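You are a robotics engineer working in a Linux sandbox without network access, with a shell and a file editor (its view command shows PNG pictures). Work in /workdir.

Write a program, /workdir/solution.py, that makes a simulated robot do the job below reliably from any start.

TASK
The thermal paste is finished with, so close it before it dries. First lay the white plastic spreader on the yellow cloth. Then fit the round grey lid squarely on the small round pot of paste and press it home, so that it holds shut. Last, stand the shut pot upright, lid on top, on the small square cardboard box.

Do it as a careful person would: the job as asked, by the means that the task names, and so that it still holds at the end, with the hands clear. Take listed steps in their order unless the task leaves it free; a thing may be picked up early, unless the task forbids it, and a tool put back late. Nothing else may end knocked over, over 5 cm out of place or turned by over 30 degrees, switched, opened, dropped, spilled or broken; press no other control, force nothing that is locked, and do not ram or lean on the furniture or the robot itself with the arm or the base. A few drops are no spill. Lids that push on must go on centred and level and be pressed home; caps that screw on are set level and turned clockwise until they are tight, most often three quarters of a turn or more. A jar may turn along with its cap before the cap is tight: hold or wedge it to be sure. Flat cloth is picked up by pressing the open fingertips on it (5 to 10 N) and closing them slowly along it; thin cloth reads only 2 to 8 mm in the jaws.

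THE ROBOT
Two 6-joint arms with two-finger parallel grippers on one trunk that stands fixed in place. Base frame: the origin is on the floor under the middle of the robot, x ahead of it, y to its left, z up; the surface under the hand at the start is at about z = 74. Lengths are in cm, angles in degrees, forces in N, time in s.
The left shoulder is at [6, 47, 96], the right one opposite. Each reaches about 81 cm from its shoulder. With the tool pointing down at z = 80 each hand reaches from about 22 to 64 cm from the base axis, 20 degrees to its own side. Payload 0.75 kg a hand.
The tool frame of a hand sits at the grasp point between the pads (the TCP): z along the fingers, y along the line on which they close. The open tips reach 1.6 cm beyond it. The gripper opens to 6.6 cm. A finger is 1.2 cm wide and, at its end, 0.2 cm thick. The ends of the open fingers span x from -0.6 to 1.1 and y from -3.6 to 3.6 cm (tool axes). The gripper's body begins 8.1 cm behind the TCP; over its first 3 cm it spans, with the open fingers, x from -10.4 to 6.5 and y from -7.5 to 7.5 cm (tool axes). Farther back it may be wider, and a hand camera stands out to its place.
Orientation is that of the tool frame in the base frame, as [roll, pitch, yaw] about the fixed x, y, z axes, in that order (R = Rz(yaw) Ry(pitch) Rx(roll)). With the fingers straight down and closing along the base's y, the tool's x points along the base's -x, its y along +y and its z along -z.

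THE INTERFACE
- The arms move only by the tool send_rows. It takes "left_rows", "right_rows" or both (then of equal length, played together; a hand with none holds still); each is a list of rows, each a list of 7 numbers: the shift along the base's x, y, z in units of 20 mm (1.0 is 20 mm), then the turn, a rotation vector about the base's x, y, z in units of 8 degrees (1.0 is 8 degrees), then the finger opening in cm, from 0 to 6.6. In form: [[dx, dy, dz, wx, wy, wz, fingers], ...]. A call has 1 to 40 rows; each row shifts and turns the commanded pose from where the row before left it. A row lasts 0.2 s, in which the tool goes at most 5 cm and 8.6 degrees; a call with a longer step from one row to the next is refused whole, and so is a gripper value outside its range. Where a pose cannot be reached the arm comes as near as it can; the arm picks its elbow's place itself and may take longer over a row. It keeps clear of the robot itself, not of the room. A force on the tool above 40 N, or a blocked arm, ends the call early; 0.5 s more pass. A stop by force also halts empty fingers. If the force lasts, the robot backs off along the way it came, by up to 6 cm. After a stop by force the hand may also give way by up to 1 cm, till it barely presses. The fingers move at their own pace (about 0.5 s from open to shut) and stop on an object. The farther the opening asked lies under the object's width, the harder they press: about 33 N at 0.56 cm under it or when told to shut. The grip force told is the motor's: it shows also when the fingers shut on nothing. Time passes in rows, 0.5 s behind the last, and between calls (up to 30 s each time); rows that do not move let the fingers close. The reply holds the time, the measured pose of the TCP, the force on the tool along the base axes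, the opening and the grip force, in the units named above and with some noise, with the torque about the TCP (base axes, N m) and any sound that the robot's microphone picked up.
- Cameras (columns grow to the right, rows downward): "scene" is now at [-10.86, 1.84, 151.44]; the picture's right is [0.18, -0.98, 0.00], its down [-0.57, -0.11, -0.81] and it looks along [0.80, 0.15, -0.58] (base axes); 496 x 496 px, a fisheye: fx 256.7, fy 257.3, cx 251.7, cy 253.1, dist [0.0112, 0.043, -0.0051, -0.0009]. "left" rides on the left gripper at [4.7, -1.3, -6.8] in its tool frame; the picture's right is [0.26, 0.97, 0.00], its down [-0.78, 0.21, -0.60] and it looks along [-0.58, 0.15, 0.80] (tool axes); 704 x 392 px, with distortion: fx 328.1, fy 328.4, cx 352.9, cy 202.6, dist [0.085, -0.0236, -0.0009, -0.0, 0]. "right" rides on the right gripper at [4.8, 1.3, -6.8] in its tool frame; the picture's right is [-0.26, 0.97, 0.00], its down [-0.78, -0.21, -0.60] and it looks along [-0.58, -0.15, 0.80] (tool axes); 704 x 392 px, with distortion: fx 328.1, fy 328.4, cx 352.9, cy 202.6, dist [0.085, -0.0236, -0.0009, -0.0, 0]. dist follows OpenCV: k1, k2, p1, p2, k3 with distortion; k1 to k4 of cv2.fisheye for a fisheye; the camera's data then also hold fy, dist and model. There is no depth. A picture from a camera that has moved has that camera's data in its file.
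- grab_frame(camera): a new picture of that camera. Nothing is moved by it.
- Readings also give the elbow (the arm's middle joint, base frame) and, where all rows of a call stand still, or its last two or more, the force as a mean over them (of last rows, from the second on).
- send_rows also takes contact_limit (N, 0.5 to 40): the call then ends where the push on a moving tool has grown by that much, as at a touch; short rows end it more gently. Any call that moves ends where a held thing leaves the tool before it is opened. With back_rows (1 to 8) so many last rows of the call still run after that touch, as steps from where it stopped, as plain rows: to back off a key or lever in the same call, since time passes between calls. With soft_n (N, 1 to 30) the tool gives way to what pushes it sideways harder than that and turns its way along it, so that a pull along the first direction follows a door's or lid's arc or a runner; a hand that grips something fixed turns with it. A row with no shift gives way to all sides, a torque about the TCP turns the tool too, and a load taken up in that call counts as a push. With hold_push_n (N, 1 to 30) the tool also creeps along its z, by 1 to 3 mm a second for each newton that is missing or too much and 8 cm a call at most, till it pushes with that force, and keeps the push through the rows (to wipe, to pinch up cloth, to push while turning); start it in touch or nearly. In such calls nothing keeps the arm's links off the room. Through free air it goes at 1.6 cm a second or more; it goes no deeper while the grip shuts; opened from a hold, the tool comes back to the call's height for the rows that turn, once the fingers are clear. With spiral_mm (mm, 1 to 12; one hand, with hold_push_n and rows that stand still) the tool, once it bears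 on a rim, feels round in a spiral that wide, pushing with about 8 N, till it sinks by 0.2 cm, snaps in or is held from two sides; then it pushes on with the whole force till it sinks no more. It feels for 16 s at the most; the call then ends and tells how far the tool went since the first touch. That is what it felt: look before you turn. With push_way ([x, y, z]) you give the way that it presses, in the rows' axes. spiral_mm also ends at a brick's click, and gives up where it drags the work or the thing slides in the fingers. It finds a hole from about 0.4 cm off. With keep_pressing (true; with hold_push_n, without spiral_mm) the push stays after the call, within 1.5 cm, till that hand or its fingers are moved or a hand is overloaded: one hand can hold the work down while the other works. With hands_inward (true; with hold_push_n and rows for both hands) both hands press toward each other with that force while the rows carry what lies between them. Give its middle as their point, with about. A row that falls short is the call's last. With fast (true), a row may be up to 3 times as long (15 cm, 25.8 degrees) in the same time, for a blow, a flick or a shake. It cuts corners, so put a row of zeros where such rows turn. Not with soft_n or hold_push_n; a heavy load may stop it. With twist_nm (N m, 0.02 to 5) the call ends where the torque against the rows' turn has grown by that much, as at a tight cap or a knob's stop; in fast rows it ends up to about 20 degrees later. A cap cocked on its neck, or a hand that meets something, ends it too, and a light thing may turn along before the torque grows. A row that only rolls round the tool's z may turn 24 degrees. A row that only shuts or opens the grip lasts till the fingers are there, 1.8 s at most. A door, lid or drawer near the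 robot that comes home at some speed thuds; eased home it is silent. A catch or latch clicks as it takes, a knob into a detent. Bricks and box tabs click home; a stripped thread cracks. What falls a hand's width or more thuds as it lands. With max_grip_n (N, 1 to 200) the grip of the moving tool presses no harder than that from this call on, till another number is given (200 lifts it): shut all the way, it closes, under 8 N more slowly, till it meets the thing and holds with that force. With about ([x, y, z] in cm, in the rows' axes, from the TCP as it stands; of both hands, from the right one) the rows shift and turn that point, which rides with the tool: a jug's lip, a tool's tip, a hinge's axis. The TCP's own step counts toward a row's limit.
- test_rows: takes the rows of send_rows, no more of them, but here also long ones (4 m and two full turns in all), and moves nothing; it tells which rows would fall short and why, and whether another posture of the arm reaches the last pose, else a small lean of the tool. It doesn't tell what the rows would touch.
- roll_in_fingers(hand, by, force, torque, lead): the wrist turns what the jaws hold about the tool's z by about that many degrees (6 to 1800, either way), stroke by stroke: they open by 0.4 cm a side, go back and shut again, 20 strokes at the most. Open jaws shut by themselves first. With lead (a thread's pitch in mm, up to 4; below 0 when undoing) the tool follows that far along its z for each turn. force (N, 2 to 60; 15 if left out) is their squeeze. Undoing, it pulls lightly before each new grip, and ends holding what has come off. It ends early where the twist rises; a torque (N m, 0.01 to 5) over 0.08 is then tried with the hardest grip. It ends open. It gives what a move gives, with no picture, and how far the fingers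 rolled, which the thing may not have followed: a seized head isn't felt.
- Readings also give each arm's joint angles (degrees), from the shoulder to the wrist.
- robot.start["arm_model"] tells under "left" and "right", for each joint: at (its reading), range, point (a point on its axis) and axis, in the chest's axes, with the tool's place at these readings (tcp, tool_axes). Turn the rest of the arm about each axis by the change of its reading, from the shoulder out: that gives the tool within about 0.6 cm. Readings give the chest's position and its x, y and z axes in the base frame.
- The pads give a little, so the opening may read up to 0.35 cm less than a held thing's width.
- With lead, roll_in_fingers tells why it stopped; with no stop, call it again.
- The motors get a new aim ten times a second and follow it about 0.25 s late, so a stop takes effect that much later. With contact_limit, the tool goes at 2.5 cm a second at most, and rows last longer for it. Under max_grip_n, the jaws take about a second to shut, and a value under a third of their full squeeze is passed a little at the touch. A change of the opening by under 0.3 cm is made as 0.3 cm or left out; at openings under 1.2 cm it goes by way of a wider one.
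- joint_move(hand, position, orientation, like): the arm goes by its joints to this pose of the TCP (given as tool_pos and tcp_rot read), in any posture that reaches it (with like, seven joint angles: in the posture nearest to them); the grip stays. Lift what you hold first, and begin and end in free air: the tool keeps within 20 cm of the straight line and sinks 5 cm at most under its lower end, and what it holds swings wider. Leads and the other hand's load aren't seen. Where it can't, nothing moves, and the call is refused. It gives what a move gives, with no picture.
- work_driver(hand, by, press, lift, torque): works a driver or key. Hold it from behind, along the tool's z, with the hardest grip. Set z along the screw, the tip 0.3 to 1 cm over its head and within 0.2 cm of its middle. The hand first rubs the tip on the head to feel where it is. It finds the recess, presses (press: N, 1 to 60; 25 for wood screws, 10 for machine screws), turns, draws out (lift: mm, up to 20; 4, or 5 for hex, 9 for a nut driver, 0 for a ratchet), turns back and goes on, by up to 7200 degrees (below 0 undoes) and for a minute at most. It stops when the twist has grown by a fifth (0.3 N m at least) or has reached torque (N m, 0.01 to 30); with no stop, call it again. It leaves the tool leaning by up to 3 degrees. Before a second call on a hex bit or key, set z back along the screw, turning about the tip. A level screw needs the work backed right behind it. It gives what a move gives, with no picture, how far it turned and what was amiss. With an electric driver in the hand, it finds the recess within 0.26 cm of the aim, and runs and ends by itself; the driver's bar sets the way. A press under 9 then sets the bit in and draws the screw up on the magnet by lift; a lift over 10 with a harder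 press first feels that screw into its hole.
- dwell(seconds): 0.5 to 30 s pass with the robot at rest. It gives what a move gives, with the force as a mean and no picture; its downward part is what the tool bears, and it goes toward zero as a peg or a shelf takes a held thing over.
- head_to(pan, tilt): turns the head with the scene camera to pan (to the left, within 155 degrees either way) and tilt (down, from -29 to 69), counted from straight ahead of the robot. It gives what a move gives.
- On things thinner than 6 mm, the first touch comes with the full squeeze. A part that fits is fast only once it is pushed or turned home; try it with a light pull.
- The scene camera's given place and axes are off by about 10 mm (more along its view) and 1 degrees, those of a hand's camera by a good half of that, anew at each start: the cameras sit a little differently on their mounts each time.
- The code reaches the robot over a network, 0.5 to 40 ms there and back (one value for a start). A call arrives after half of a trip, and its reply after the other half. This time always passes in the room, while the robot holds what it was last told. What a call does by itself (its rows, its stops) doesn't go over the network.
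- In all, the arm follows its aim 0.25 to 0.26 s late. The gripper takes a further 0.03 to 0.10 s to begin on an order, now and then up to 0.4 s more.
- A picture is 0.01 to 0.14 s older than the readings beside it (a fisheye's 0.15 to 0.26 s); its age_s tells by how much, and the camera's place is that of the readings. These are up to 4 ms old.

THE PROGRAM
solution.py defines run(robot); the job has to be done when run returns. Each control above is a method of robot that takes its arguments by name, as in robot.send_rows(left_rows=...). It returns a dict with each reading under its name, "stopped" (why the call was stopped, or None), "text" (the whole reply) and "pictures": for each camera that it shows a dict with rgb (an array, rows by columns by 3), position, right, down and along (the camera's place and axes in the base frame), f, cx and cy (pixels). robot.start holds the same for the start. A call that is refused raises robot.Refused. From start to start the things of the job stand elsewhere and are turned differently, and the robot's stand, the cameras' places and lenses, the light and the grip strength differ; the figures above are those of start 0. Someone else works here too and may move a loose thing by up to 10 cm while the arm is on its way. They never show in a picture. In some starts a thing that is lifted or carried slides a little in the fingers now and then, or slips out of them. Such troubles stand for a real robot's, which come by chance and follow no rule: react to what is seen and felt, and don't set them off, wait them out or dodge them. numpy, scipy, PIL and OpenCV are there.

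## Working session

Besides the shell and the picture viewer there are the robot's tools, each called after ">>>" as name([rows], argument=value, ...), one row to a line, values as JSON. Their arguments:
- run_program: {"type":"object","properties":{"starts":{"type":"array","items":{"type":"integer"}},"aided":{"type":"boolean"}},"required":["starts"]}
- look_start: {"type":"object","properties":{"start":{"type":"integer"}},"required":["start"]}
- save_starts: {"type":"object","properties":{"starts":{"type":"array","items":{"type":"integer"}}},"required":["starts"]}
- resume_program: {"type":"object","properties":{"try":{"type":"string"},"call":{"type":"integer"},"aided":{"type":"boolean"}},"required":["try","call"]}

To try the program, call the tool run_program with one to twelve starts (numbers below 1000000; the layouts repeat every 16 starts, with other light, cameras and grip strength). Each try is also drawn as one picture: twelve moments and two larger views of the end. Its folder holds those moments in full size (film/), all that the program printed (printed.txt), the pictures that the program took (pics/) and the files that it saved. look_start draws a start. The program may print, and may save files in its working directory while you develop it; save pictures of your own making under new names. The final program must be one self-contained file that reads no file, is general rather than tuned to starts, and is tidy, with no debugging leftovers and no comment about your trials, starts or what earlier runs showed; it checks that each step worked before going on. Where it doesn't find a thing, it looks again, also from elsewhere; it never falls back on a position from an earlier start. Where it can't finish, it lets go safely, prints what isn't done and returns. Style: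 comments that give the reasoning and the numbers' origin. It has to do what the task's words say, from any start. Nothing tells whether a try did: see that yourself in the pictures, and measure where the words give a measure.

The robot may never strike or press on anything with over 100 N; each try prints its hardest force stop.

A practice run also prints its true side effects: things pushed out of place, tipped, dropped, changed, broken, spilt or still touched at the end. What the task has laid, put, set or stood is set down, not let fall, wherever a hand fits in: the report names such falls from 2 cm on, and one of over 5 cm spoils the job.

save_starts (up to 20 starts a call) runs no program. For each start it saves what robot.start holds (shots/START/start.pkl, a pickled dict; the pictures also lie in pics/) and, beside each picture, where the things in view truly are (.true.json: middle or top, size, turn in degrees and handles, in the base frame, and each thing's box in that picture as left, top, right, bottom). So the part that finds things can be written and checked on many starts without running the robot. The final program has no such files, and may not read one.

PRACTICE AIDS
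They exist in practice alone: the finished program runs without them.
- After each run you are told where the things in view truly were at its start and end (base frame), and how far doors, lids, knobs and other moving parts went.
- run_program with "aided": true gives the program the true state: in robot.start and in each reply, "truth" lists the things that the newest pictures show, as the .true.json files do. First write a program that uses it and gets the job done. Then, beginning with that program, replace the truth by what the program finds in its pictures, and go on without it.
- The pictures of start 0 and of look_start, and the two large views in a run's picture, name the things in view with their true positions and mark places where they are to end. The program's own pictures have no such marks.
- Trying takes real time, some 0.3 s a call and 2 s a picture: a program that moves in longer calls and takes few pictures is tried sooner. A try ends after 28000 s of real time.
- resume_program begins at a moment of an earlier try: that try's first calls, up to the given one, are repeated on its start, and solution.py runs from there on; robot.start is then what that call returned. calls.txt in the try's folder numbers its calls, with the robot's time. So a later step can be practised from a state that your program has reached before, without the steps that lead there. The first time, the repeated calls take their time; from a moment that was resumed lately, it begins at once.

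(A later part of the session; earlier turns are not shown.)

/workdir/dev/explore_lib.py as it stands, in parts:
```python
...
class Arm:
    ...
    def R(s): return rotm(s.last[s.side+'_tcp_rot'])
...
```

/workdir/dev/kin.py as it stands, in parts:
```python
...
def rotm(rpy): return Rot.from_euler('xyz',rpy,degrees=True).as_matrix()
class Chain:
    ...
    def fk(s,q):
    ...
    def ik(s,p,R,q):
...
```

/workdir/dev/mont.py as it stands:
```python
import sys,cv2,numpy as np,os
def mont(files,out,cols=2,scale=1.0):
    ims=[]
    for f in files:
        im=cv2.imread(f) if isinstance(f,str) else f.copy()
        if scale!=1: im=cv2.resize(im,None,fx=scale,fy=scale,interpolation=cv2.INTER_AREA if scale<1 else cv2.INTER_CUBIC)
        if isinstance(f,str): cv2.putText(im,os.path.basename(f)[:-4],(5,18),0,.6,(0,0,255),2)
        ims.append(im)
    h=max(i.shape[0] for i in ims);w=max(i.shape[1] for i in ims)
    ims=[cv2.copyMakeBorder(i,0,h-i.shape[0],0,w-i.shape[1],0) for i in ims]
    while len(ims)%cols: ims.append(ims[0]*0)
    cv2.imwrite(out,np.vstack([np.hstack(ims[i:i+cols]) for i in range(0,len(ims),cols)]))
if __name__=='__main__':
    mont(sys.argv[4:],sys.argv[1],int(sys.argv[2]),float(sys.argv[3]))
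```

```bash
cd /workdir; grep -E '^(press|touch|zero|up.5|p0|show|Lside|cloth|\{)' runs/003_start5/printed.txt | cut -c1-330; grep -A3 '^touch' runs/003_start5/printed.txt | cut -c1-300; ls runs/003_start5/pics | grep png | tr '\n' ' '; cd runs/003_start5/pics; python3 ../../../dev/mont.py /workdir/pics/m.png 2 1 $(ls *_right.png | sed -n '2p;4p;6p;8p') $(ls *_left.png | tail -4)
```

```text
cloth t 5.6 cmd [32.5  2.7 90. ] pos [32.52, 2.29, 89.96] rot [179.7, 0.4, -150.2] F [-12.7, -24.9, -3.5] w 6.59 0.1 None []
cloth t 6.9 cmd [32.5  2.7 80. ] pos [32.66, 2.59, 80.47] rot [179.6, 0.6, -150.1] F [2.4, 4.5, 4.5] w 6.59 0.0 None []
show t 20.7 cmd [35.5 -1.3 90. ] pos [35.17, -1.65, 87.68] rot [-178.2, -1.0, -179.5] F [0.4, 0.8, -8.4] w 6.59 0.1 None []
Lside t 24.0 cmd [35.5 17.7 91. ] pos [35.23, 18.14, 91.53] rot [-178.3, 34.9, 90.4] F [-11.3, 6.8, -1.0] w 6.59 0.2 None []
show t 27.2 cmd [35.5 -1.3 90. ] pos [35.28, -1.64, 88.5] rot [178.0, -1.1, -90.2] F [4.8, 8.5, -1.9] w 6.59 0.1 None []
show t 28.9 cmd [35.5 -1.3 90. ] pos [35.33, -1.62, 88.61] rot [178.1, -1.0, -90.0] F [-5.2, -7.0, -5.3] w 0.0 25.9 None []
show t 30.5 cmd [35.5 -1.3 90. ] pos [35.34, -1.61, 88.63] rot [178.1, -1.0, -90.1] F [10.1, 16.3, 0.5] w 4.25 0.1 None []
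p0 t 36.2 cmd [ 47.5 -12.   84. ] pos [47.08, -12.24, 83.9] rot [179.5, -0.3, -149.5] F [-14.7, -11.2, 1.4] w 0.0 25.9 None []
p0 t 93.9 cmd [ 47.5 -12.   79. ] pos [47.13, -12.27, 79.17] rot [179.7, 0.0, -149.9] F [-11.7, -9.0, 4.2] w 0.0 26.0 None []
press t 95.3 cmd [ 47.5 -12.   77. ] pos [47.25, -12.17, 77.2] rot [179.6, 0.1, -149.9] F [-5.3, -4.3, 4.8] w 0.0 25.4 None []
press t 96.6 cmd [ 47.5 -12.   76.5] pos [47.29, -12.16, 76.76] rot [179.6, 0.2, -149.9] F [-5.0, -3.6, 4.4] w 0.0 25.7 None []
press t 98.0 cmd [ 47.5 -12.   76. ] pos [47.31, -12.14, 76.24] rot [179.6, 0.2, -149.9] F [-7.0, -4.9, 5.2] w 0.0 25.6 None []
press t 99.3 cmd [ 47.5 -12.   75.5] pos [47.28, -12.19, 75.66] rot [179.6, 0.1, -149.9] F [-7.9, -5.4, 5.4] w 0.0 26.5 None []
press t 100.6 cmd [ 47.5 -12.   75. ] pos [47.3, -12.19, 75.63] rot [179.6, 0.1, -149.9] F [-11.5, -9.8, 11.6] w 0.0 25.6 None []
press t 102.0 cmd [ 47.5 -12.   74.5] pos [47.31, -12.18, 75.61] rot [179.6, 0.2, -149.9] F [-15.9, -12.7, 17.5] w 0.0 25.8 None []
press t 103.3 cmd [ 47.5 -12.   74. ] pos [47.33, -12.17, 75.62] rot [179.6, 0.2, -149.9] F [-13.9, -11.1, 24.8] w 0.0 25.7 None []
press t 104.6 cmd [ 47.5 -12.   73.5] pos [47.34, -12.17, 75.6] rot [179.6, 0.2, -149.9] F [-10.5, -8.1, 29.2] w 0.0 25.6 None []
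press t 105.7 cmd [ 47.5 -12.   73. ] pos [47.36, -12.13, 75.67] rot [179.5, 0.3, -149.8] F [-1.8, -2.3, -0.1] w 0.0 0.0 stopped in row 3 (right hand): the force on the tool passed its limit at 44 N (the readings are from after the stop); the commanded pose is now the measured one []
press t 107.0 cmd [ 47.5 -12.   72.5] pos [47.37, -12.13, 75.67] rot [179.5, 0.3, -149.8] F [-5.3, -4.7, 5.3] w 0.0 0.1 None []
press t 108.3 cmd [ 47.5 -12.   72. ] pos [47.42, -12.13, 75.63] rot [179.5, 0.4, -149.8] F [-8.9, -8.5, 11.0] w 0.0 0.0 None []
press t 109.7 cmd [ 47.5 -12.   71.5] pos [47.44, -12.11, 75.62] rot [179.5, 0.5, -149.8] F [-9.6, -7.7, 17.7] w 0.0 0.1 None []
p0 t 110.8 cmd [ 47.5 -12.   79. ] pos [46.99, -12.47, 79.71] rot [179.8, -1.5, -149.9] F [-0.6, -1.1, -9.3] w 0.0 0.0 None []
p0 t 111.5 cmd [ 47.5 -12.   78. ] pos [47.18, -12.31, 79.78] rot [179.7, -0.9, -149.9] F [5.3, 4.1, -2.4] w 0.0 0.2 None []
touch t 112.5 cmd [ 47.5 -12.   73. ] pos [47.32, -12.18, 79.79] rot [179.6, -0.4, -149.9] F [0.2, -0.7, 0.2] w 0.0 0.0 stopped in row 2 (right hand): the force on the tool changed by as much as was asked; the commanded pose now lies on the row's line, as far along as the tool got []
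zero t 113.6 cmd [ 47.5 -12.   73. ] pos [47.33, -12.17, 79.79] rot [179.6, -0.4, -149.9] F [-0.1, -0.7, 0.0] w 0.0 0.0 None []
up.5 t 115.0 cmd [ 47.5 -12.   73. ] pos [47.31, -12.2, 79.72] rot [179.6, -0.4, -149.9] F [14.5, 12.0, -2.1] w 0.0 0.1 None []
up.5 t 116.3 cmd [ 47.5 -12.   73. ] pos [47.24, -12.23, 79.74] rot [179.6, -0.6, -149.8] F [2.7, 2.0, -6.6] w 0.0 0.0 None []
up.5 t 117.6 cmd [ 47.5 -12.   73. ] pos [47.13, -12.34, 79.82] rot [179.7, -1.0, -149.8] F [6.1, 4.8, -7.6] w 0.0 0.1 None []
up.5 t 119.0 cmd [ 47.5 -12.   73. ] pos [47.05, -12.41, 80.07] rot [179.8, -1.4, -149.8] F [1.7, 2.0, -8.2] w 0.0 0.1 None []
up.5 t 120.3 cmd [ 47.5 -12.   73. ] pos [47.06, -12.39, 80.52] rot [179.8, -1.4, -149.8] F [-0.4, -0.7, -8.8] w 0.0 0.1 None []
up.5 t 121.6 cmd [ 47.5 -12.   73. ] pos [47.13, -12.34, 81.22] rot [179.7, -1.2, -149.8] F [9.4, 7.6, -6.9] w 0.0 0.1 None []
{'stopped': None, 'text': 'right hand would fall short: row 1 (row 1: joint 2 at its end (1 is at the shoulder); short by 52.3 cm and 0.0 degrees; no clear posture reaches the last pose from here)', 'right hand would fall short': 'row 1 (row 1: joint 2 at its end (1 is at the shoulder); short by 52.3 cm and 0.0 degrees; no clear
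touch t 112.5 cmd [ 47.5 -12.   73. ] pos [47.32, -12.18, 79.79] rot [179.6, -0.4, -149.9] F [0.2, -0.7, 0.2] w 0.0 0.0 stopped in row 2 (right hand): the force on the tool changed by as much as was asked; the commanded pose now lies on the row's line, as far along as the tool got []
clock: 112.5
left_tool_pos: [29.87, 35.15, 105.5]
left_tcp_rot: [-179.1, -0.1, 179.7]
000_left.png 000_right.png 000_scene.png 006_right.png 008_right.png 011_right.png 013_right.png 015_right.png 017_right.png 020_right.png 022_right.png 026_left.png 028_left.png 030_left.png 033_left.png 088_right.png 095_right.png 101_right.png 105_right.png 
```

View /workdir/pics/m.png

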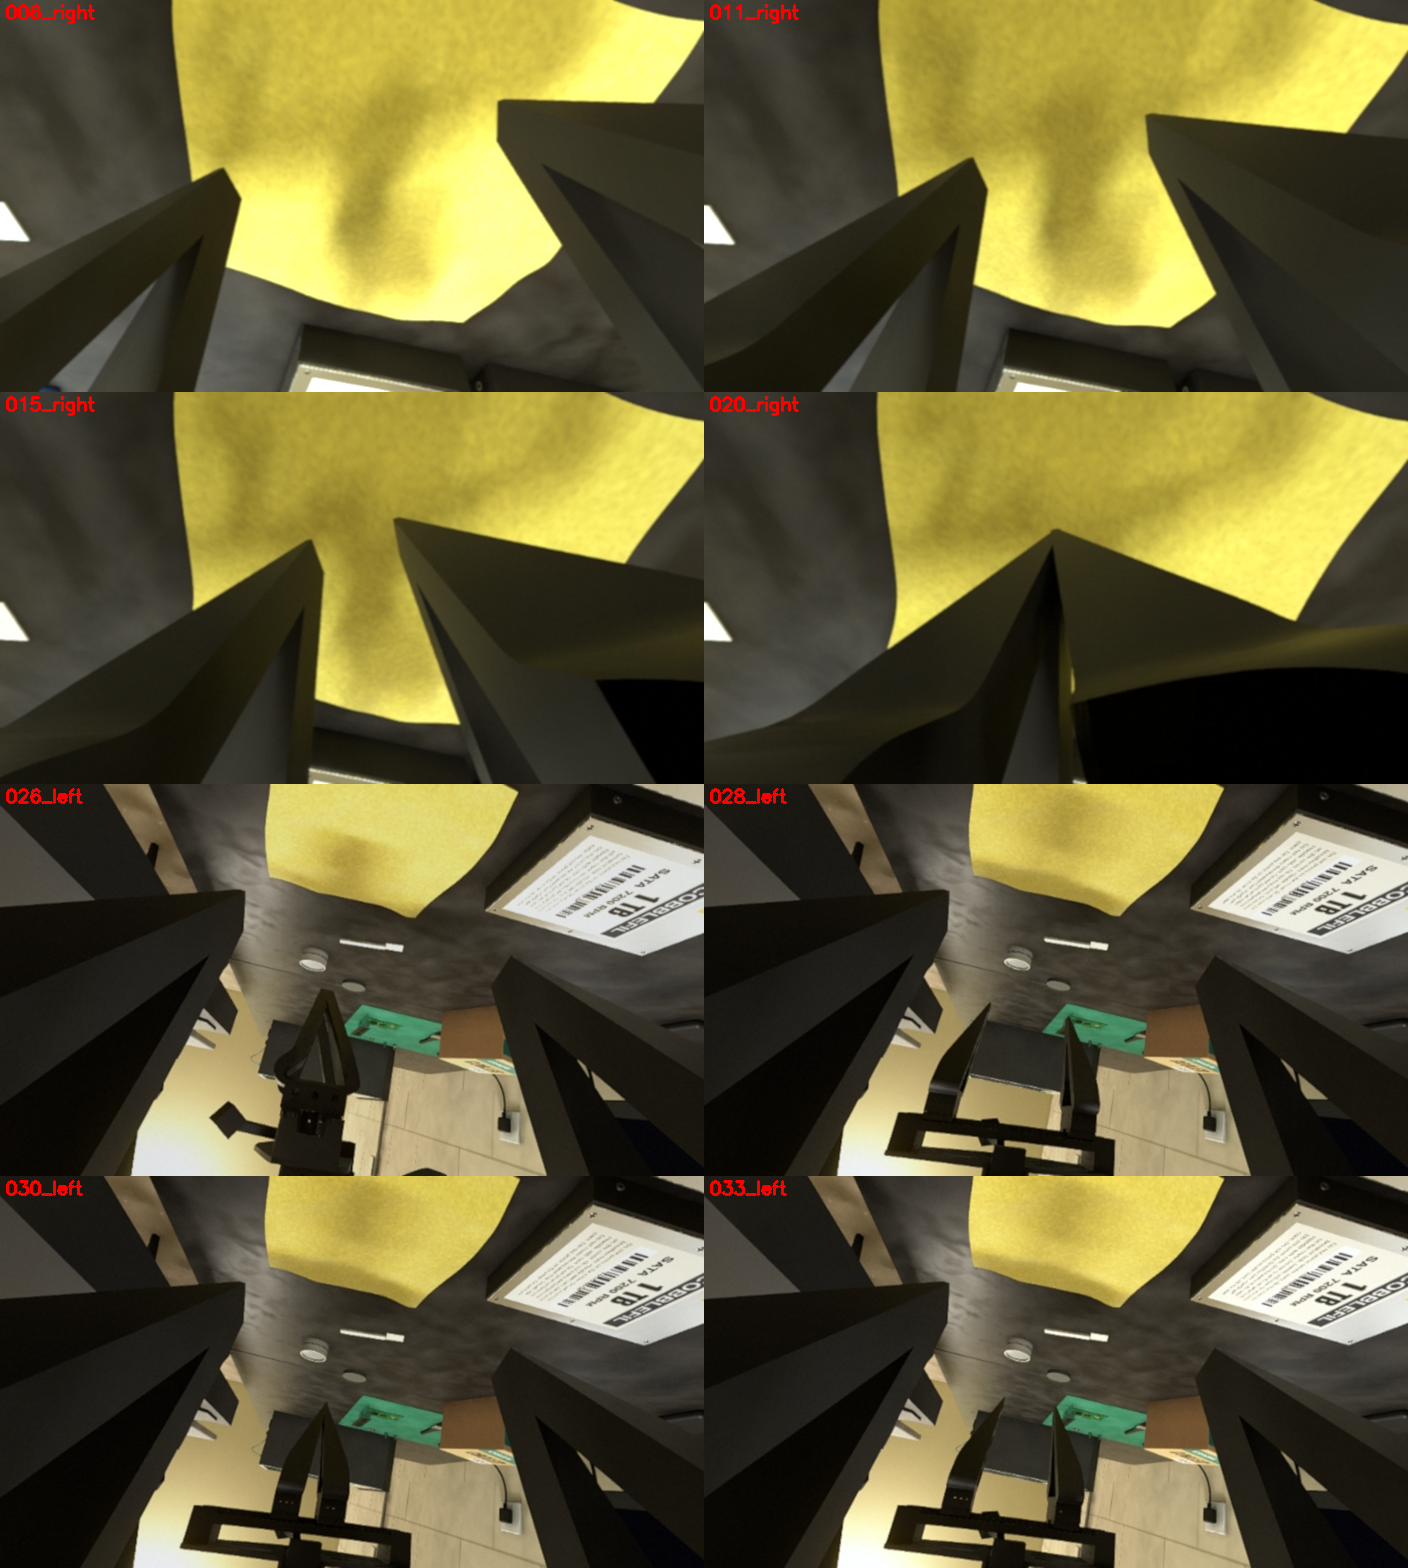

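```bash
cd /workdir; python3 - <<'EOF'
import sys; sys.path.insert(0,'/workdir/dev')
from kin import *
np.set_printoptions(precision=2,suppress=True,linewidth=200)
st=pickle.load(open('/workdir/shots/5/start.pkl','rb'));C=Chain(st,'right')
L=pickle.load(open('/workdir/runs/003_start5/log.pkl','rb'))
prev=None;T=[];E=[]
for tag,cp,cR,r in L:
    if 'right_tool_pos' not in r or tag in('L','Lside'): continue
    if r['stopped']: break
    q=np.array(r['right_joint angles'])[C.k]
    qc=C.ik(cp,cR,q); qm=C.ik(np.array(r['right_tool_pos']),rotm(r['right_tcp_rot']),q)
    J=C.fk(qm)[2]; W=np.r_[r['right_wrist_force'],np.array(r['right_moment'])*100]; tau=J.T@W/100
    if prev is not None and (tag!='rand' or len(T)%2): print('%-6s'%tag[:6],'dq',qm-prev,'lag',qc-qm,'tau',tau)
    T.append(tau);E.append(qc-qm)
    prev=qm
T=np.array(T);E=np.array(E)
for i in range(6): print(i,np.polyfit(E[:,i],T[:,i],1),np.corrcoef(E[:,i],T[:,i])[0,1])
EOF
```

```text
cloth  dq [  0.03   5.98   7.09  -0.02 -13.29  -0.08] lag [ 0.2   1.1  -1.22 -0.02  0.84  0.11] tau [-0.05 -2.97 -2.42 -0.04 -0.67  0.06]
g6.6   dq [-0.01 -0.04  0.38  0.06 -0.26 -0.13] lag [ 0.22  1.14 -1.61 -0.08  1.1   0.25] tau [-0.41 -2.95 -2.31 -0.17 -0.53  0.01]
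g5.5   dq [ 0.07  0.03  0.33 -0.12 -0.16  0.11] lag [ 0.15  1.12 -1.93  0.04  1.26  0.13] tau [-0.4  -3.21 -2.8  -0.03 -0.9   0.  ]
g4.2   dq [ 0.03  0.07 -0.03 -0.09  0.02  0.05] lag [ 0.12  1.05 -1.9   0.13  1.25  0.08] tau [-0.    0.74  3.48  0.04  2.75 -0.02]
g3     dq [ 0.02  0.19 -0.18 -0.03  0.12  0.03] lag [ 0.1   0.86 -1.72  0.17  1.12  0.05] tau [-0.44 -2.46 -1.59 -0.22 -0.09 -0.  ]
g2     dq [-0.01  0.02  0.26  0.06 -0.2  -0.03] lag [ 0.11  0.84 -1.99  0.11  1.32  0.08] tau [-0.13 -2.47 -2.76 -0.12 -1.21 -0.02]
g1     dq [-0.    0.01  0.   -0.   -0.01  0.  ] lag [ 0.11  0.83 -1.99  0.11  1.33  0.08] tau [0.29 0.85 3.04 0.04 2.39 0.01]
g0     dq [ 0.    0.03 -0.04 -0.    0.01  0.  ] lag [ 0.11  0.8  -1.95  0.11  1.32  0.07] tau [-0.18  0.93  2.88 -0.1   2.2   0.02]
g6.6   dq [-0.    0.01  0.   -0.   -0.01  0.  ] lag [ 0.11  0.79 -1.95  0.11  1.33  0.07] tau [ 0.01  0.33  2.43 -0.04  2.08 -0.01]
show   dq [-4.53 -8.71  1.1  -0.03  9.82 24.95] lag [-0.15 -1.65 -1.48  0.15  1.07  0.34] tau [ 0.06  4.05  1.78  0.1  -0.65 -0.01]
show   dq [ -0.53  -0.27  -1.09   1.17   1.33 -89.97] lag [ 0.4  -1.4  -0.35 -1.09 -0.26  0.34] tau [ 0.33  0.65 -1.52  0.07 -1.6  -0.01]
show   dq [-0.02 -0.06 -0.11 -0.04  0.03 -0.21] lag [ 0.42 -1.34 -0.24 -1.05 -0.29  0.56] tau [0.27 3.19 3.38 0.11 1.39 0.03]
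show   dq [-0.    0.03 -0.09  0.    0.06  0.1 ] lag [ 0.42 -1.37 -0.16 -1.05 -0.35  0.46] tau [ 0.21 -1.33 -4.55  0.12 -3.46 -0.01]
p0     dq [-16.71   0.82   7.75  -0.45 -10.23  42.65] lag [ 0.11  0.85 -1.81 -0.57  0.75  0.78] tau [ 0.56  1.88  5.39  0.25  4.09 -0.05]
rand   dq [-0.02  0.02 -0.05 -0.02 -0.06 -0.02] lag [ 0.11  0.53 -1.57 -0.68  0.71  0.66] tau [-0.19  1.68  4.52  0.03  3.2   0.01]
rand   dq [  3.55  -7.87  22.27  -1.13 -12.68   5.18] lag [ 0.27 -1.53 -0.9  -0.39  0.75  0.46] tau [ 0.1  -0.49 -5.67 -0.12 -3.86 -0.04]
rand   dq [-0.18  2.22 -2.64 -1.33  1.25  0.03] lag [ 0.11  0.92 -1.96 -0.73  1.27  0.27] tau [-0.16  1.86  5.83  0.09  4.24  0.01]
rand   dq [-0.13  0.52 -5.77 -1.34  2.72  0.1 ] lag [ 0.08  0.77 -1.67 -0.51  1.15  0.58] tau [0.25 1.85 5.89 0.16 3.96 0.04]
rand   dq [  1.03  12.05 -24.24  -3.33  12.54   2.2 ] lag [ 0.38  1.27 -2.84 -0.81  1.56  0.36] tau [-0.43  3.53  5.96  0.01  5.74 -0.02]
rand   dq [-0.98 -2.26  0.82 -0.01  2.05 -0.38] lag [ 0.08 -1.76 -0.72 -0.44  1.24 -0.  ] tau [ 0.57 -0.18 -5.55  0.33 -4.99  0.04]
rand   dq [ -1.51 -17.85  38.89   4.01 -24.35   0.34] lag [ 0.16 -1.73 -0.47 -0.4   0.89  0.24] tau [ 0.11 -0.93 -6.26 -0.05 -4.94  0.02]
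rand   dq [  0.34  -7.1   15.11   2.58 -10.15  -6.79] lag [ 0.4  -1.69 -0.7  -0.54  0.54  0.13] tau [-0.43 -0.74 -6.13 -0.16 -4.35 -0.03]
rand   dq [-0.58  1.06  0.08 -0.87  0.1  -1.13] lag [ 0.12  0.73 -1.17 -0.69  0.86  0.24] tau [-0.09 -3.18 -2.6   0.07 -0.58  0.06]
rand   dq [ 0.61  0.64 -1.29  4.23 -2.2   0.95] lag [ 0.21  0.9  -1.74 -0.4   0.86  0.35] tau [-0.49  1.74  5.68 -0.31  3.95 -0.06]
rand   dq [  2.96   9.21 -14.81  -5.12   7.91   7.91] lag [ 0.36  0.77 -1.82 -0.41  1.19  0.32] tau [-0.68  3.38  6.96  0.01  5.31 -0.01]
rand   dq [-0.75  1.28 -6.76  3.26  4.09 -3.27] lag [ 0.13  0.71 -1.5  -0.28  0.93 -0.  ] tau [ 0.13  2.34  6.32 -0.19  4.53  0.01]
rand   dq [-4.43  2.28 -5.6  -2.06  1.11 -2.91] lag [ 0.06  0.89 -1.67 -0.61  1.09  0.17] tau [0.21 2.5  6.39 0.17 4.15 0.08]
rand   dq [  0.6    7.51 -10.86  -3.89   9.32   0.34] lag [ 0.29  0.67 -1.48 -0.49  0.91  0.14] tau [-0.34  3.4   7.01  0.19  4.9  -0.01]
rand   dq [ -0.77   3.26 -11.01   0.95   6.49  -1.99] lag [ 0.13  0.68 -1.52 -0.43  1.06 -0.14] tau [ 0.42  3.05  6.9   0.01  5.07 -0.01]
rand   dq [ 0.28 -0.29 -5.72  1.05 12.24 -0.9 ] lag [ 0.34 -1.54 -1.49 -0.34  1.03  0.02] tau [-0.74  3.84  2.05 -0.38 -0.24 -0.04]
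rand   dq [-4.22 -0.05  1.71  4.1  -6.64 -5.87] lag [ 0.06 -1.35 -0.5  -0.38  0.32  0.28] tau [ 0.37 -1.04 -5.2   0.06 -3.71 -0.03]
rand   dq [-0.66 -0.14 -3.43 -0.81  3.26 -1.96] lag [ 0.18  0.67 -1.33 -0.84  0.77  0.13] tau [0.03 1.92 5.16 0.2  3.51 0.08]
rand   dq [-3.32 -6.58 13.94  0.26 -4.63 -0.91] lag [ 0.16 -1.79 -0.62 -0.53  0.36  0.26] tau [ 0.4  -0.48 -6.24  0.11 -4.93 -0.02]
rand   dq [-0.33  0.01 -0.17 -3.65  4.81 -4.44] lag [ 0.12 -0.   -0.72 -0.75  0.4   0.21] tau [0.15 1.15 3.37 0.22 2.16 0.05]
p0     dq [-0.15  2.4   0.31  1.13 -4.13 -1.06] lag [ 0.08  1.18 -1.96 -0.32  0.84  0.31] tau [0.34 0.65 4.02 0.05 3.37 0.02]
press  dq [-0.03  2.17 -0.15  0.1  -2.13 -0.08] lag [ 0.11  0.96 -1.5  -0.42  0.71  0.39] tau [ 0.08 -0.84  1.44 -0.04  1.83 -0.01]
press  dq [-0.01  0.46  0.02 -0.02 -0.58 -0.01] lag [ 0.12  1.01 -1.49 -0.4   0.74  0.4 ] tau [ 0.28 -0.79  1.27  0.01  1.63 -0.02]
press  dq [ 0.   0.6 -0.1  0.  -0.5 -0. ] lag [ 0.12  0.94 -1.38 -0.4   0.71  0.4 ] tau [ 0.42 -0.66  1.94  0.07  2.16  0.  ]
press  dq [-0.03  0.57  0.08  0.02 -0.56 -0.04] lag [ 0.14  0.9  -1.48 -0.43  0.75  0.44] tau [ 0.54 -0.57  2.21  0.09  2.31 -0.02]
press  dq [-0.01  0.06 -0.06  0.    0.   -0.01] lag [ 0.16  1.37 -1.44 -0.43  0.23  0.46] tau [ 0.01 -3.04  2.19 -0.09  3.16 -0.05]
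press  dq [ 0.01 -0.02  0.08 -0.02 -0.16  0.02] lag [ 0.15  1.95 -1.58 -0.41 -0.1   0.44] tau [ 0.32 -5.01  2.55 -0.02  4.34 -0.03]
press  dq [-0.01  0.03 -0.09 -0.    0.06 -0.01] lag [ 0.15  2.47 -1.56 -0.41 -0.65  0.45] tau [ 0.29 -9.12  0.08 -0.05  4.19 -0.02]
press  dq [-0.01  0.04 -0.03  0.   -0.   -0.01] lag [ 0.16  3.01 -1.61 -0.41 -1.13  0.45] tau [  0.37 -12.05  -2.25   0.01   3.66  -0.05]
0 [-1.25  0.24] -0.469342804252847
1 [-0.51  0.41] -0.223035187061421
2 [-5.13 -5.76] -0.6722174813211608
3 [-0.18 -0.08] -0.38785359354086046
4 [ 1.8  -0.29] 0.28159412359001296
5 [-0.04  0.01] -0.23609284477381678
```

```bash
cd /workdir; cat > dev/cam.py <<'EOF'
import numpy as np,cv2
class View:
    def __init__(s,p):
        s.rgb=p['rgb'];s.c=np.array(p['position'],float)
        M=np.array([p['right'],p['down'],p['along']]).T;u,_,v=np.linalg.svd(M);s.R=u@v
        s.K=np.array([[p['f'],0,p['cx']],[0,p.get('fy',p['f']),p['cy']],[0,0,1.]]);s.d=np.array(p['dist'],float);s.fish=p['model']=='fisheye'
    def proj(s,P):
        P=np.asarray(P,float);q=(P-s.c)@s.R
        x=q[...,0]/q[...,2];y=q[...,1]/q[...,2];r2=x*x+y*y;d=s.d
        if s.fish:
            r=np.sqrt(r2)+1e-12;t=np.arctan(r);k=t*(1+d[0]*t**2+d[1]*t**4+d[2]*t**6+d[3]*t**8)/r;u=x*k;v=y*k
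        else:
            k=1+d[0]*r2+d[1]*r2**2+d[4]*r2**3
            u=x*k+2*d[2]*x*y+d[3]*(r2+2*x*x);v=y*k+d[2]*(r2+2*y*y)+2*d[3]*x*y
        return np.stack([u*s.K[0,0]+s.K[0,2],v*s.K[1,1]+s.K[1,2]],-1)
    def rays(s,px):
        px=np.asarray(px,float).reshape(-1,1,2)
        n=(cv2.fisheye.undistortPoints(px,s.K,s.d) if s.fish else cv2.undistortPoints(px,s.K,s.d)).reshape(-1,2)
        return np.c_[n,np.ones(len(n))]@s.R.T
EOF
python3 - <<'EOF'
import sys; sys.path.insert(0,'/workdir/dev')
from kin import *; from cam import *; from mont import mont
np.set_printoptions(precision=2,suppress=True,linewidth=200)
L=pickle.load(open('/workdir/runs/003_start5/log.pkl','rb'))
last=None;ims=[]
for tag,cp,cR,r in L:
    if 'right_tool_pos' in r: last=r; continue
    if not tag.startswith('g'): continue
    V=View(r['pictures']['right']); R=rotm(last['right_tcp_rot']); p=np.array(last['right_tool_pos']); w=last['right_grip_width']
    print(w,(V.c-p)@R, (R.T@V.R).T.ravel())
    im=V.rgb[:,:,::-1].copy()
    pts=np.array([[x,s*w/2,1.6] for s in(-1,1) for x in(-.6,.6)]+[[0,0,0],[0,0,1.6]])
    px=V.proj(p+pts@R.T)
    big=cv2.resize(im[60:260,170:560],None,fx=2,fy=2,interpolation=cv2.INTER_CUBIC)
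    for u in px: cv2.circle(big,tuple(np.int32((u-[170,60]+.25)*2)),3,(0,0,255),-1)
    ims.append(big)
mont([ims[i] for i in(0,2,4,6)],'/workdir/pics/m.png',2)
import glob
for s in range(16):
    st=pickle.load(open(f'/workdir/shots/{s}/start.pkl','rb'))
    V=View(st['pictures']['right']); R=rotm(st['right_tcp_rot']); p=np.array(st['right_tool_pos'])
    print(s,(V.c-p)@R,(R.T@V.R)[:,2],V.K[0,0],V.K[:2,2],V.d,V.rgb.shape, st['right_tcp_rot'])
EOF
```

```text
6.59 [ 4.8   1.2  -6.84] [-0.26  0.97 -0.   -0.78 -0.21 -0.6  -0.58 -0.15  0.8 ]
5.51 [ 4.76  1.21 -6.88] [-0.26  0.97 -0.   -0.78 -0.21 -0.6  -0.58 -0.15  0.8 ]
4.21 [ 4.76  1.2  -6.88] [-0.26  0.97 -0.   -0.78 -0.21 -0.6  -0.58 -0.15  0.8 ]
2.99 [ 4.8   1.21 -6.89] [-0.26  0.97 -0.   -0.78 -0.21 -0.6  -0.58 -0.15  0.8 ]
2.02 [ 4.8   1.21 -6.9 ] [-0.26  0.97 -0.   -0.78 -0.21 -0.6  -0.58 -0.15  0.8 ]
1.01 [ 4.8   1.21 -6.89] [-0.26  0.97 -0.   -0.78 -0.21 -0.6  -0.58 -0.15  0.8 ]
0.0 [ 4.8   1.21 -6.9 ] [-0.26  0.97 -0.   -0.78 -0.21 -0.6  -0.58 -0.15  0.8 ]
6.59 [ 4.79  1.22 -6.9 ] [-0.26  0.97 -0.   -0.78 -0.21 -0.6  -0.58 -0.15  0.8 ]
0 [ 4.7   1.21 -6.91] [-0.58 -0.15  0.8 ] 328.1 [352.9 202.6] [ 0.09 -0.02 -0.   -0.    0.  ] (392, 704, 3) [-179.7, -0.3, -179.9]
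1 [ 4.8   1.27 -6.88] [-0.58 -0.15  0.8 ] 328.1 [352.9 202.6] [ 0.09 -0.02 -0.   -0.    0.  ] (392, 704, 3) [-179.7, -0.3, 180.0]
2 [ 4.76  1.31 -6.88] [-0.58 -0.15  0.8 ] 328.1 [352.9 202.6] [ 0.09 -0.02 -0.   -0.    0.  ] (392, 704, 3) [-179.9, -0.5, 180.0]
3 [ 4.75  1.31 -6.89] [-0.58 -0.15  0.8 ] 328.1 [352.9 202.6] [ 0.09 -0.02 -0.   -0.    0.  ] (392, 704, 3) [-179.9, -0.6, 180.0]
4 [ 4.75  1.33 -6.88] [-0.58 -0.15  0.8 ] 328.1 [352.9 202.6] [ 0.09 -0.02 -0.   -0.    0.  ] (392, 704, 3) [-179.8, -0.5, -179.9]
5 [ 4.77  1.2  -6.86] [-0.58 -0.15  0.8 ] 328.1 [352.9 202.6] [ 0.09 -0.02 -0.   -0.    0.  ] (392, 704, 3) [-179.7, -0.5, -179.9]
6 [ 4.83  1.29 -6.89] [-0.58 -0.15  0.8 ] 328.1 [352.9 202.6] [ 0.09 -0.02 -0.   -0.    0.  ] (392, 704, 3) [-179.9, -0.5, -179.9]
7 [ 4.81  1.23 -6.87] [-0.58 -0.15  0.8 ] 328.1 [352.9 202.6] [ 0.09 -0.02 -0.   -0.    0.  ] (392, 704, 3) [-179.7, -0.6, -179.9]
8 [ 4.77  1.19 -6.86] [-0.58 -0.15  0.8 ] 328.1 [352.9 202.6] [ 0.09 -0.02 -0.   -0.    0.  ] (392, 704, 3) [-179.9, -0.6, -179.9]
9 [ 4.76  1.17 -6.92] [-0.58 -0.15  0.8 ] 328.1 [352.9 202.6] [ 0.09 -0.02 -0.   -0.    0.  ] (392, 704, 3) [-179.8, -0.7, -179.9]
10 [ 4.79  1.21 -6.91] [-0.58 -0.15  0.8 ] 328.1 [352.9 202.6] [ 0.09 -0.02 -0.   -0.    0.  ] (392, 704, 3) [-179.6, -0.5, 180.0]
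11 [ 4.71  1.18 -6.87] [-0.58 -0.15  0.8 ] 328.1 [352.9 202.6] [ 0.09 -0.02 -0.   -0.    0.  ] (392, 704, 3) [-179.6, -0.4, -179.9]
12 [ 4.69  1.29 -6.87] [-0.58 -0.15  0.8 ] 328.1 [352.9 202.6] [ 0.09 -0.02 -0.   -0.    0.  ] (392, 704, 3) [-179.5, -0.5, -179.9]
13 [ 4.68  1.24 -6.88] [-0.58 -0.15  0.8 ] 328.1 [352.9 202.6] [ 0.09 -0.02 -0.   -0.    0.  ] (392, 704, 3) [-179.9, -0.4, -179.9]
14 [ 4.83  1.19 -6.87] [-0.58 -0.15  0.8 ] 328.1 [352.9 202.6] [ 0.09 -0.02 -0.   -0.    0.  ] (392, 704, 3) [-179.8, -0.4, -180.0]
15 [ 4.75  1.33 -6.9 ] [-0.58 -0.15  0.8 ] 328.1 [352.9 202.6] [ 0.09 -0.02 -0.   -0.    0.  ] (392, 704, 3) [-179.9, -0.7, -179.9]
```

View /workdir/pics/m.png

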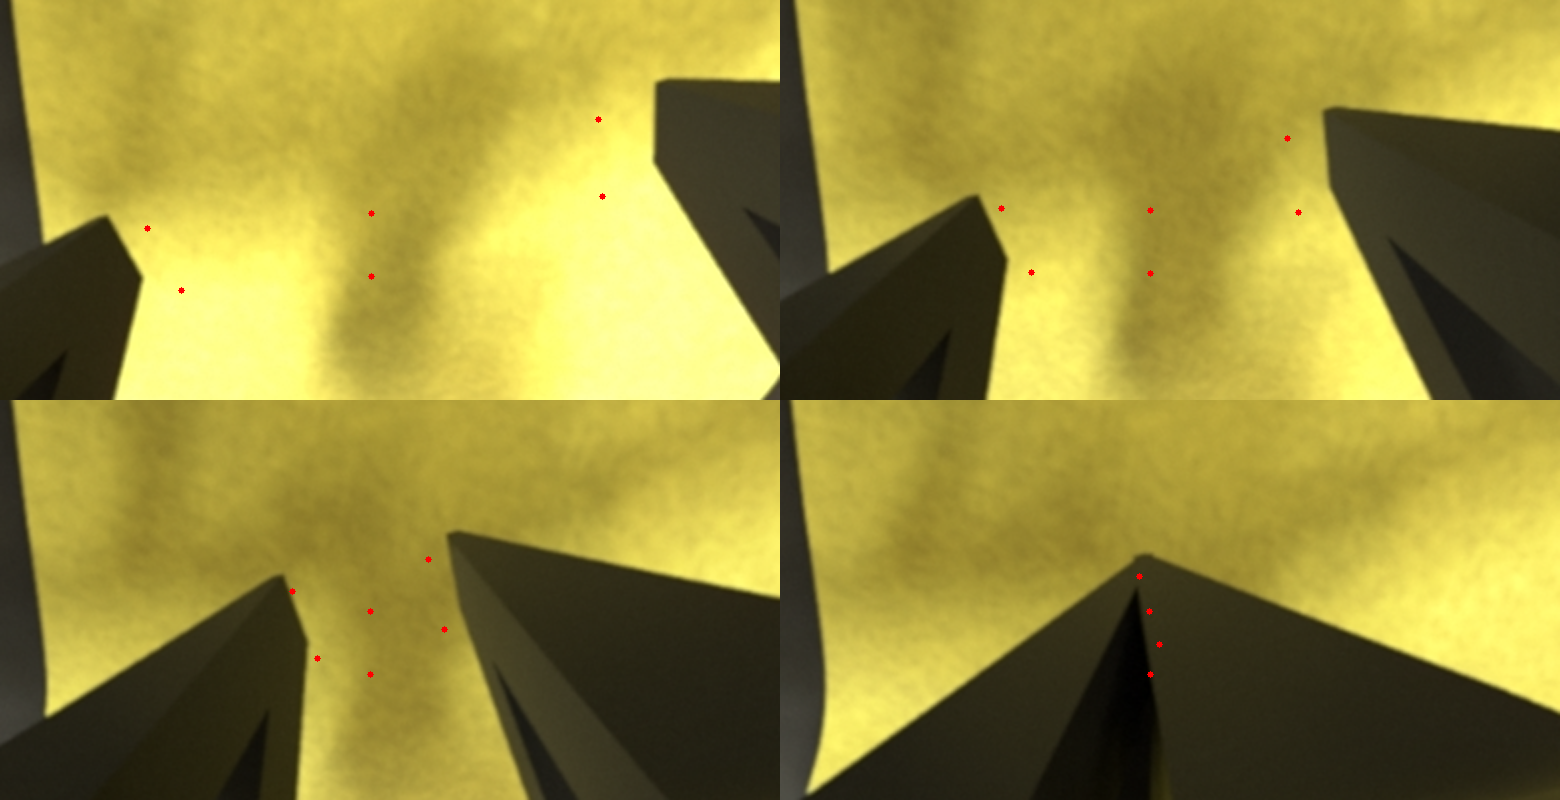

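```bash
cd /workdir; cat > dev/circ.py <<'EOF'
import numpy as np,cv2
from scipy.optimize import least_squares
from scipy.ndimage import map_coordinates
def ring(c,n,r,N=120):
    n=n/np.linalg.norm(n);a=np.cross([0,1,0],n);a/=np.linalg.norm(a);b=np.cross(n,a);t=np.linspace(0,2*np.pi,N,endpoint=False)
    return c+r*(np.cos(t)[:,None]*a+np.sin(t)[:,None]*b)
def edges(V,c,n,r,half,pol=0):
    px=V.proj(ring(c,n,r));out=V.proj(ring(c,n,r*1.02))-px
    tg=np.roll(px,-1,0)-np.roll(px,1,0);nm=np.c_[tg[:,1],-tg[:,0]];nm/=np.linalg.norm(nm,axis=1)[:,None];nm*=np.sign((nm*out).sum(1))[:,None]
    s=np.arange(-half,half+.01,.25);P=px[:,None]+s[None,:,None]*nm[:,None]
    im=cv2.GaussianBlur(V.rgb.astype(np.float32),(0,0),0.8)
    f=lambda P:cv2.remap(im,P[...,0].astype(np.float32),P[...,1].astype(np.float32),cv2.INTER_CUBIC,borderMode=cv2.BORDER_REPLICATE)
    g=f(P-nm[:,None]*.7)-f(P+nm[:,None]*.7)
    m=g.mean(2) if pol else np.linalg.norm(g,axis=2)
    k=m.argmax(1);i=np.arange(len(k))
    return P[i,k],nm,m[i,k]
def fit(V,c,n,r,halves=(12,6,3,2),pol=1):
    x=np.r_[c,n[0]/n[2],n[1]/n[2]]
    for h in halves:
        e,nm,m=edges(V,x[:3],np.r_[x[3:],1],r,h,pol)
        ok=(m>2)&(e[:,1]>2)&(e[:,0]<700)&(e[:,0]>2)
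        f=lambda x:((V.proj(ring(x[:3],np.r_[x[3:],1],r))-e)*nm).sum(1)[ok]
        o=least_squares(f,x,loss='cauchy',f_scale=max(.3,h/8));x=o.x
    return x[:3],np.r_[x[3:],1]/np.linalg.norm(np.r_[x[3:],1]),np.median(abs(o.fun)),ok.mean()
EOF
python3 - <<'EOF'
import sys; sys.path.insert(0,'/workdir/dev')
from kin import *; from cam import *; from circ import *; from mont import mont
np.set_printoptions(precision=2,suppress=True,linewidth=200)
L=pickle.load(open('/workdir/runs/002_start2/log.pkl','rb'))
last=None;ims=[]
for tag,cp,cR,r in L:
    if 'right_tool_pos' in r: last=r; continue
    V=View(r['pictures']['right']);im=V.rgb[:,:,::-1].copy()
    for name,c,rad in [('lid',[41,-34,74.7],2.1),('pot',[38.6,-21.4,75.8],1.9)]:
        c=np.array(c);u=V.proj(c)
        if not(20<u[0]<680 and 0<u[1]<200):continue
        best=None
        for dx in(-1,-.5,0,.5,1):
          for dy in(-1,-.5,0,.5,1):
            for dz in (0,.7):
              sc=np.minimum(edges(V,c+[dx,dy,dz],np.array([0,0,1.]),rad,6,1)[2],8).mean()
              if best is None or sc>best[0]:best=(sc,c+[dx,dy,dz])
        cc,n,res,ok=fit(V,best[1],np.array([0,0,1.]),rad)
        print('%-10s'%tag[:10],name,'err',cc-c,'tilt',np.degrees(n[:2]),'res %.2f %.2f'%(res,ok),last['right_tool_pos'])
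        for p in V.proj(ring(cc,n,rad,40)): cv2.circle(im,tuple(np.int32(p+.5)),1,(0,0,255),-1)
    ims.append(im[:220])
mont(ims[1:7]+ims[13:17],'/workdir/pics/m.png',2)
EOF
```

```text
s0         lid err [-0.76  2.15  0.48] tilt [-17.56  13.48] res 0.18 1.00 [40.54, -30.26, 97.72]
lid95      lid err [-0.47  1.67  0.51] tilt [ 1.27 -4.94] res 0.21 0.98 [41.03, -33.77, 94.91]
lid95      pot err [ 0.39  2.6  -0.51] tilt [ -1.2  -43.04] res 0.29 0.79 [41.03, -33.77, 94.91]
lid88      lid err [-0.46  1.29  0.48] tilt [-0.93 -3.15] res 0.24 0.93 [40.93, -33.91, 88.78]
lid88      pot err [ 0.7   2.77 -0.75] tilt [-7.06 -9.41] res 0.45 0.99 [40.93, -33.91, 88.78]
lid83      lid err [-0.46  0.96  0.45] tilt [-0.39 -2.46] res 0.13 1.00 [40.83, -34.01, 83.84]
lid83      pot err [ 0.34  1.65 -1.65] tilt [4.22 0.78] res 0.26 0.61 [40.83, -34.01, 83.84]
lid80      lid err [-0.44  0.79  0.38] tilt [-0.9  -1.91] res 0.21 1.00 [41.0, -33.92, 80.82]
lid78      lid err [-0.43  0.68  0.42] tilt [-0.51 -2.07] res 0.23 1.00 [41.07, -33.9, 78.8]
g5         lid err [-0.44  0.67  0.47] tilt [-0.72 -2.13] res 0.24 1.00 [41.01, -33.93, 78.62]
g4         lid err [-0.45  0.64  0.46] tilt [-0.52 -2.27] res 0.23 1.00 [40.92, -33.99, 78.62]
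g3         lid err [-0.43  0.64  0.45] tilt [-0.6  -2.57] res 0.21 0.93 [40.9, -34.01, 78.6]
g2         lid err [-0.44  0.63  0.43] tilt [-0.9  -2.64] res 0.22 0.82 [40.89, -34.02, 78.58]
g1         lid err [-0.44  0.63  0.44] tilt [-0.63 -2.57] res 0.22 0.73 [40.89, -34.04, 78.54]
g0         lid err [-0.43  0.66  0.45] tilt [-0.47 -2.31] res 0.24 0.70 [40.89, -34.04, 78.53]
g6.6       lid err [-0.44  0.67  0.47] tilt [-0.45 -2.25] res 0.23 1.00 [40.89, -34.04, 78.52]
pot of88   lid err [-1.46  1.43 -0.02] tilt [ 0.27 -2.72] res 0.20 1.00 [38.47, -21.77, 88.27]
pot of88   pot err [-0.91  1.38  0.95] tilt [-25.36 -10.04] res 0.18 1.00 [38.47, -21.77, 88.27]
pot of83   lid err [-1.45  1.06 -0.14] tilt [ 0.02 -2.45] res 0.20 1.00 [38.65, -21.46, 83.67]
pot of83   pot err [-0.76  1.07  0.8 ] tilt [ 0.98 -3.07] res 0.17 1.00 [38.65, -21.46, 83.67]
pot of80   lid err [-1.41  0.89 -0.19] tilt [-0.02 -2.47] res 0.19 0.70 [38.67, -21.4, 80.74]
pot of80   pot err [-0.69  0.93  0.71] tilt [ 0.88 -2.4 ] res 0.22 1.00 [38.67, -21.4, 80.74]
paste spre lid err [ 2.66 -0.88 -2.32] tilt [-9.71 -1.81] res 0.74 0.57 [31.21, -16.74, 87.19]
paste spre pot err [-1.49  1.05  0.67] tilt [ 0.87 -2.34] res 0.22 1.00 [31.21, -16.74, 87.19]
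```

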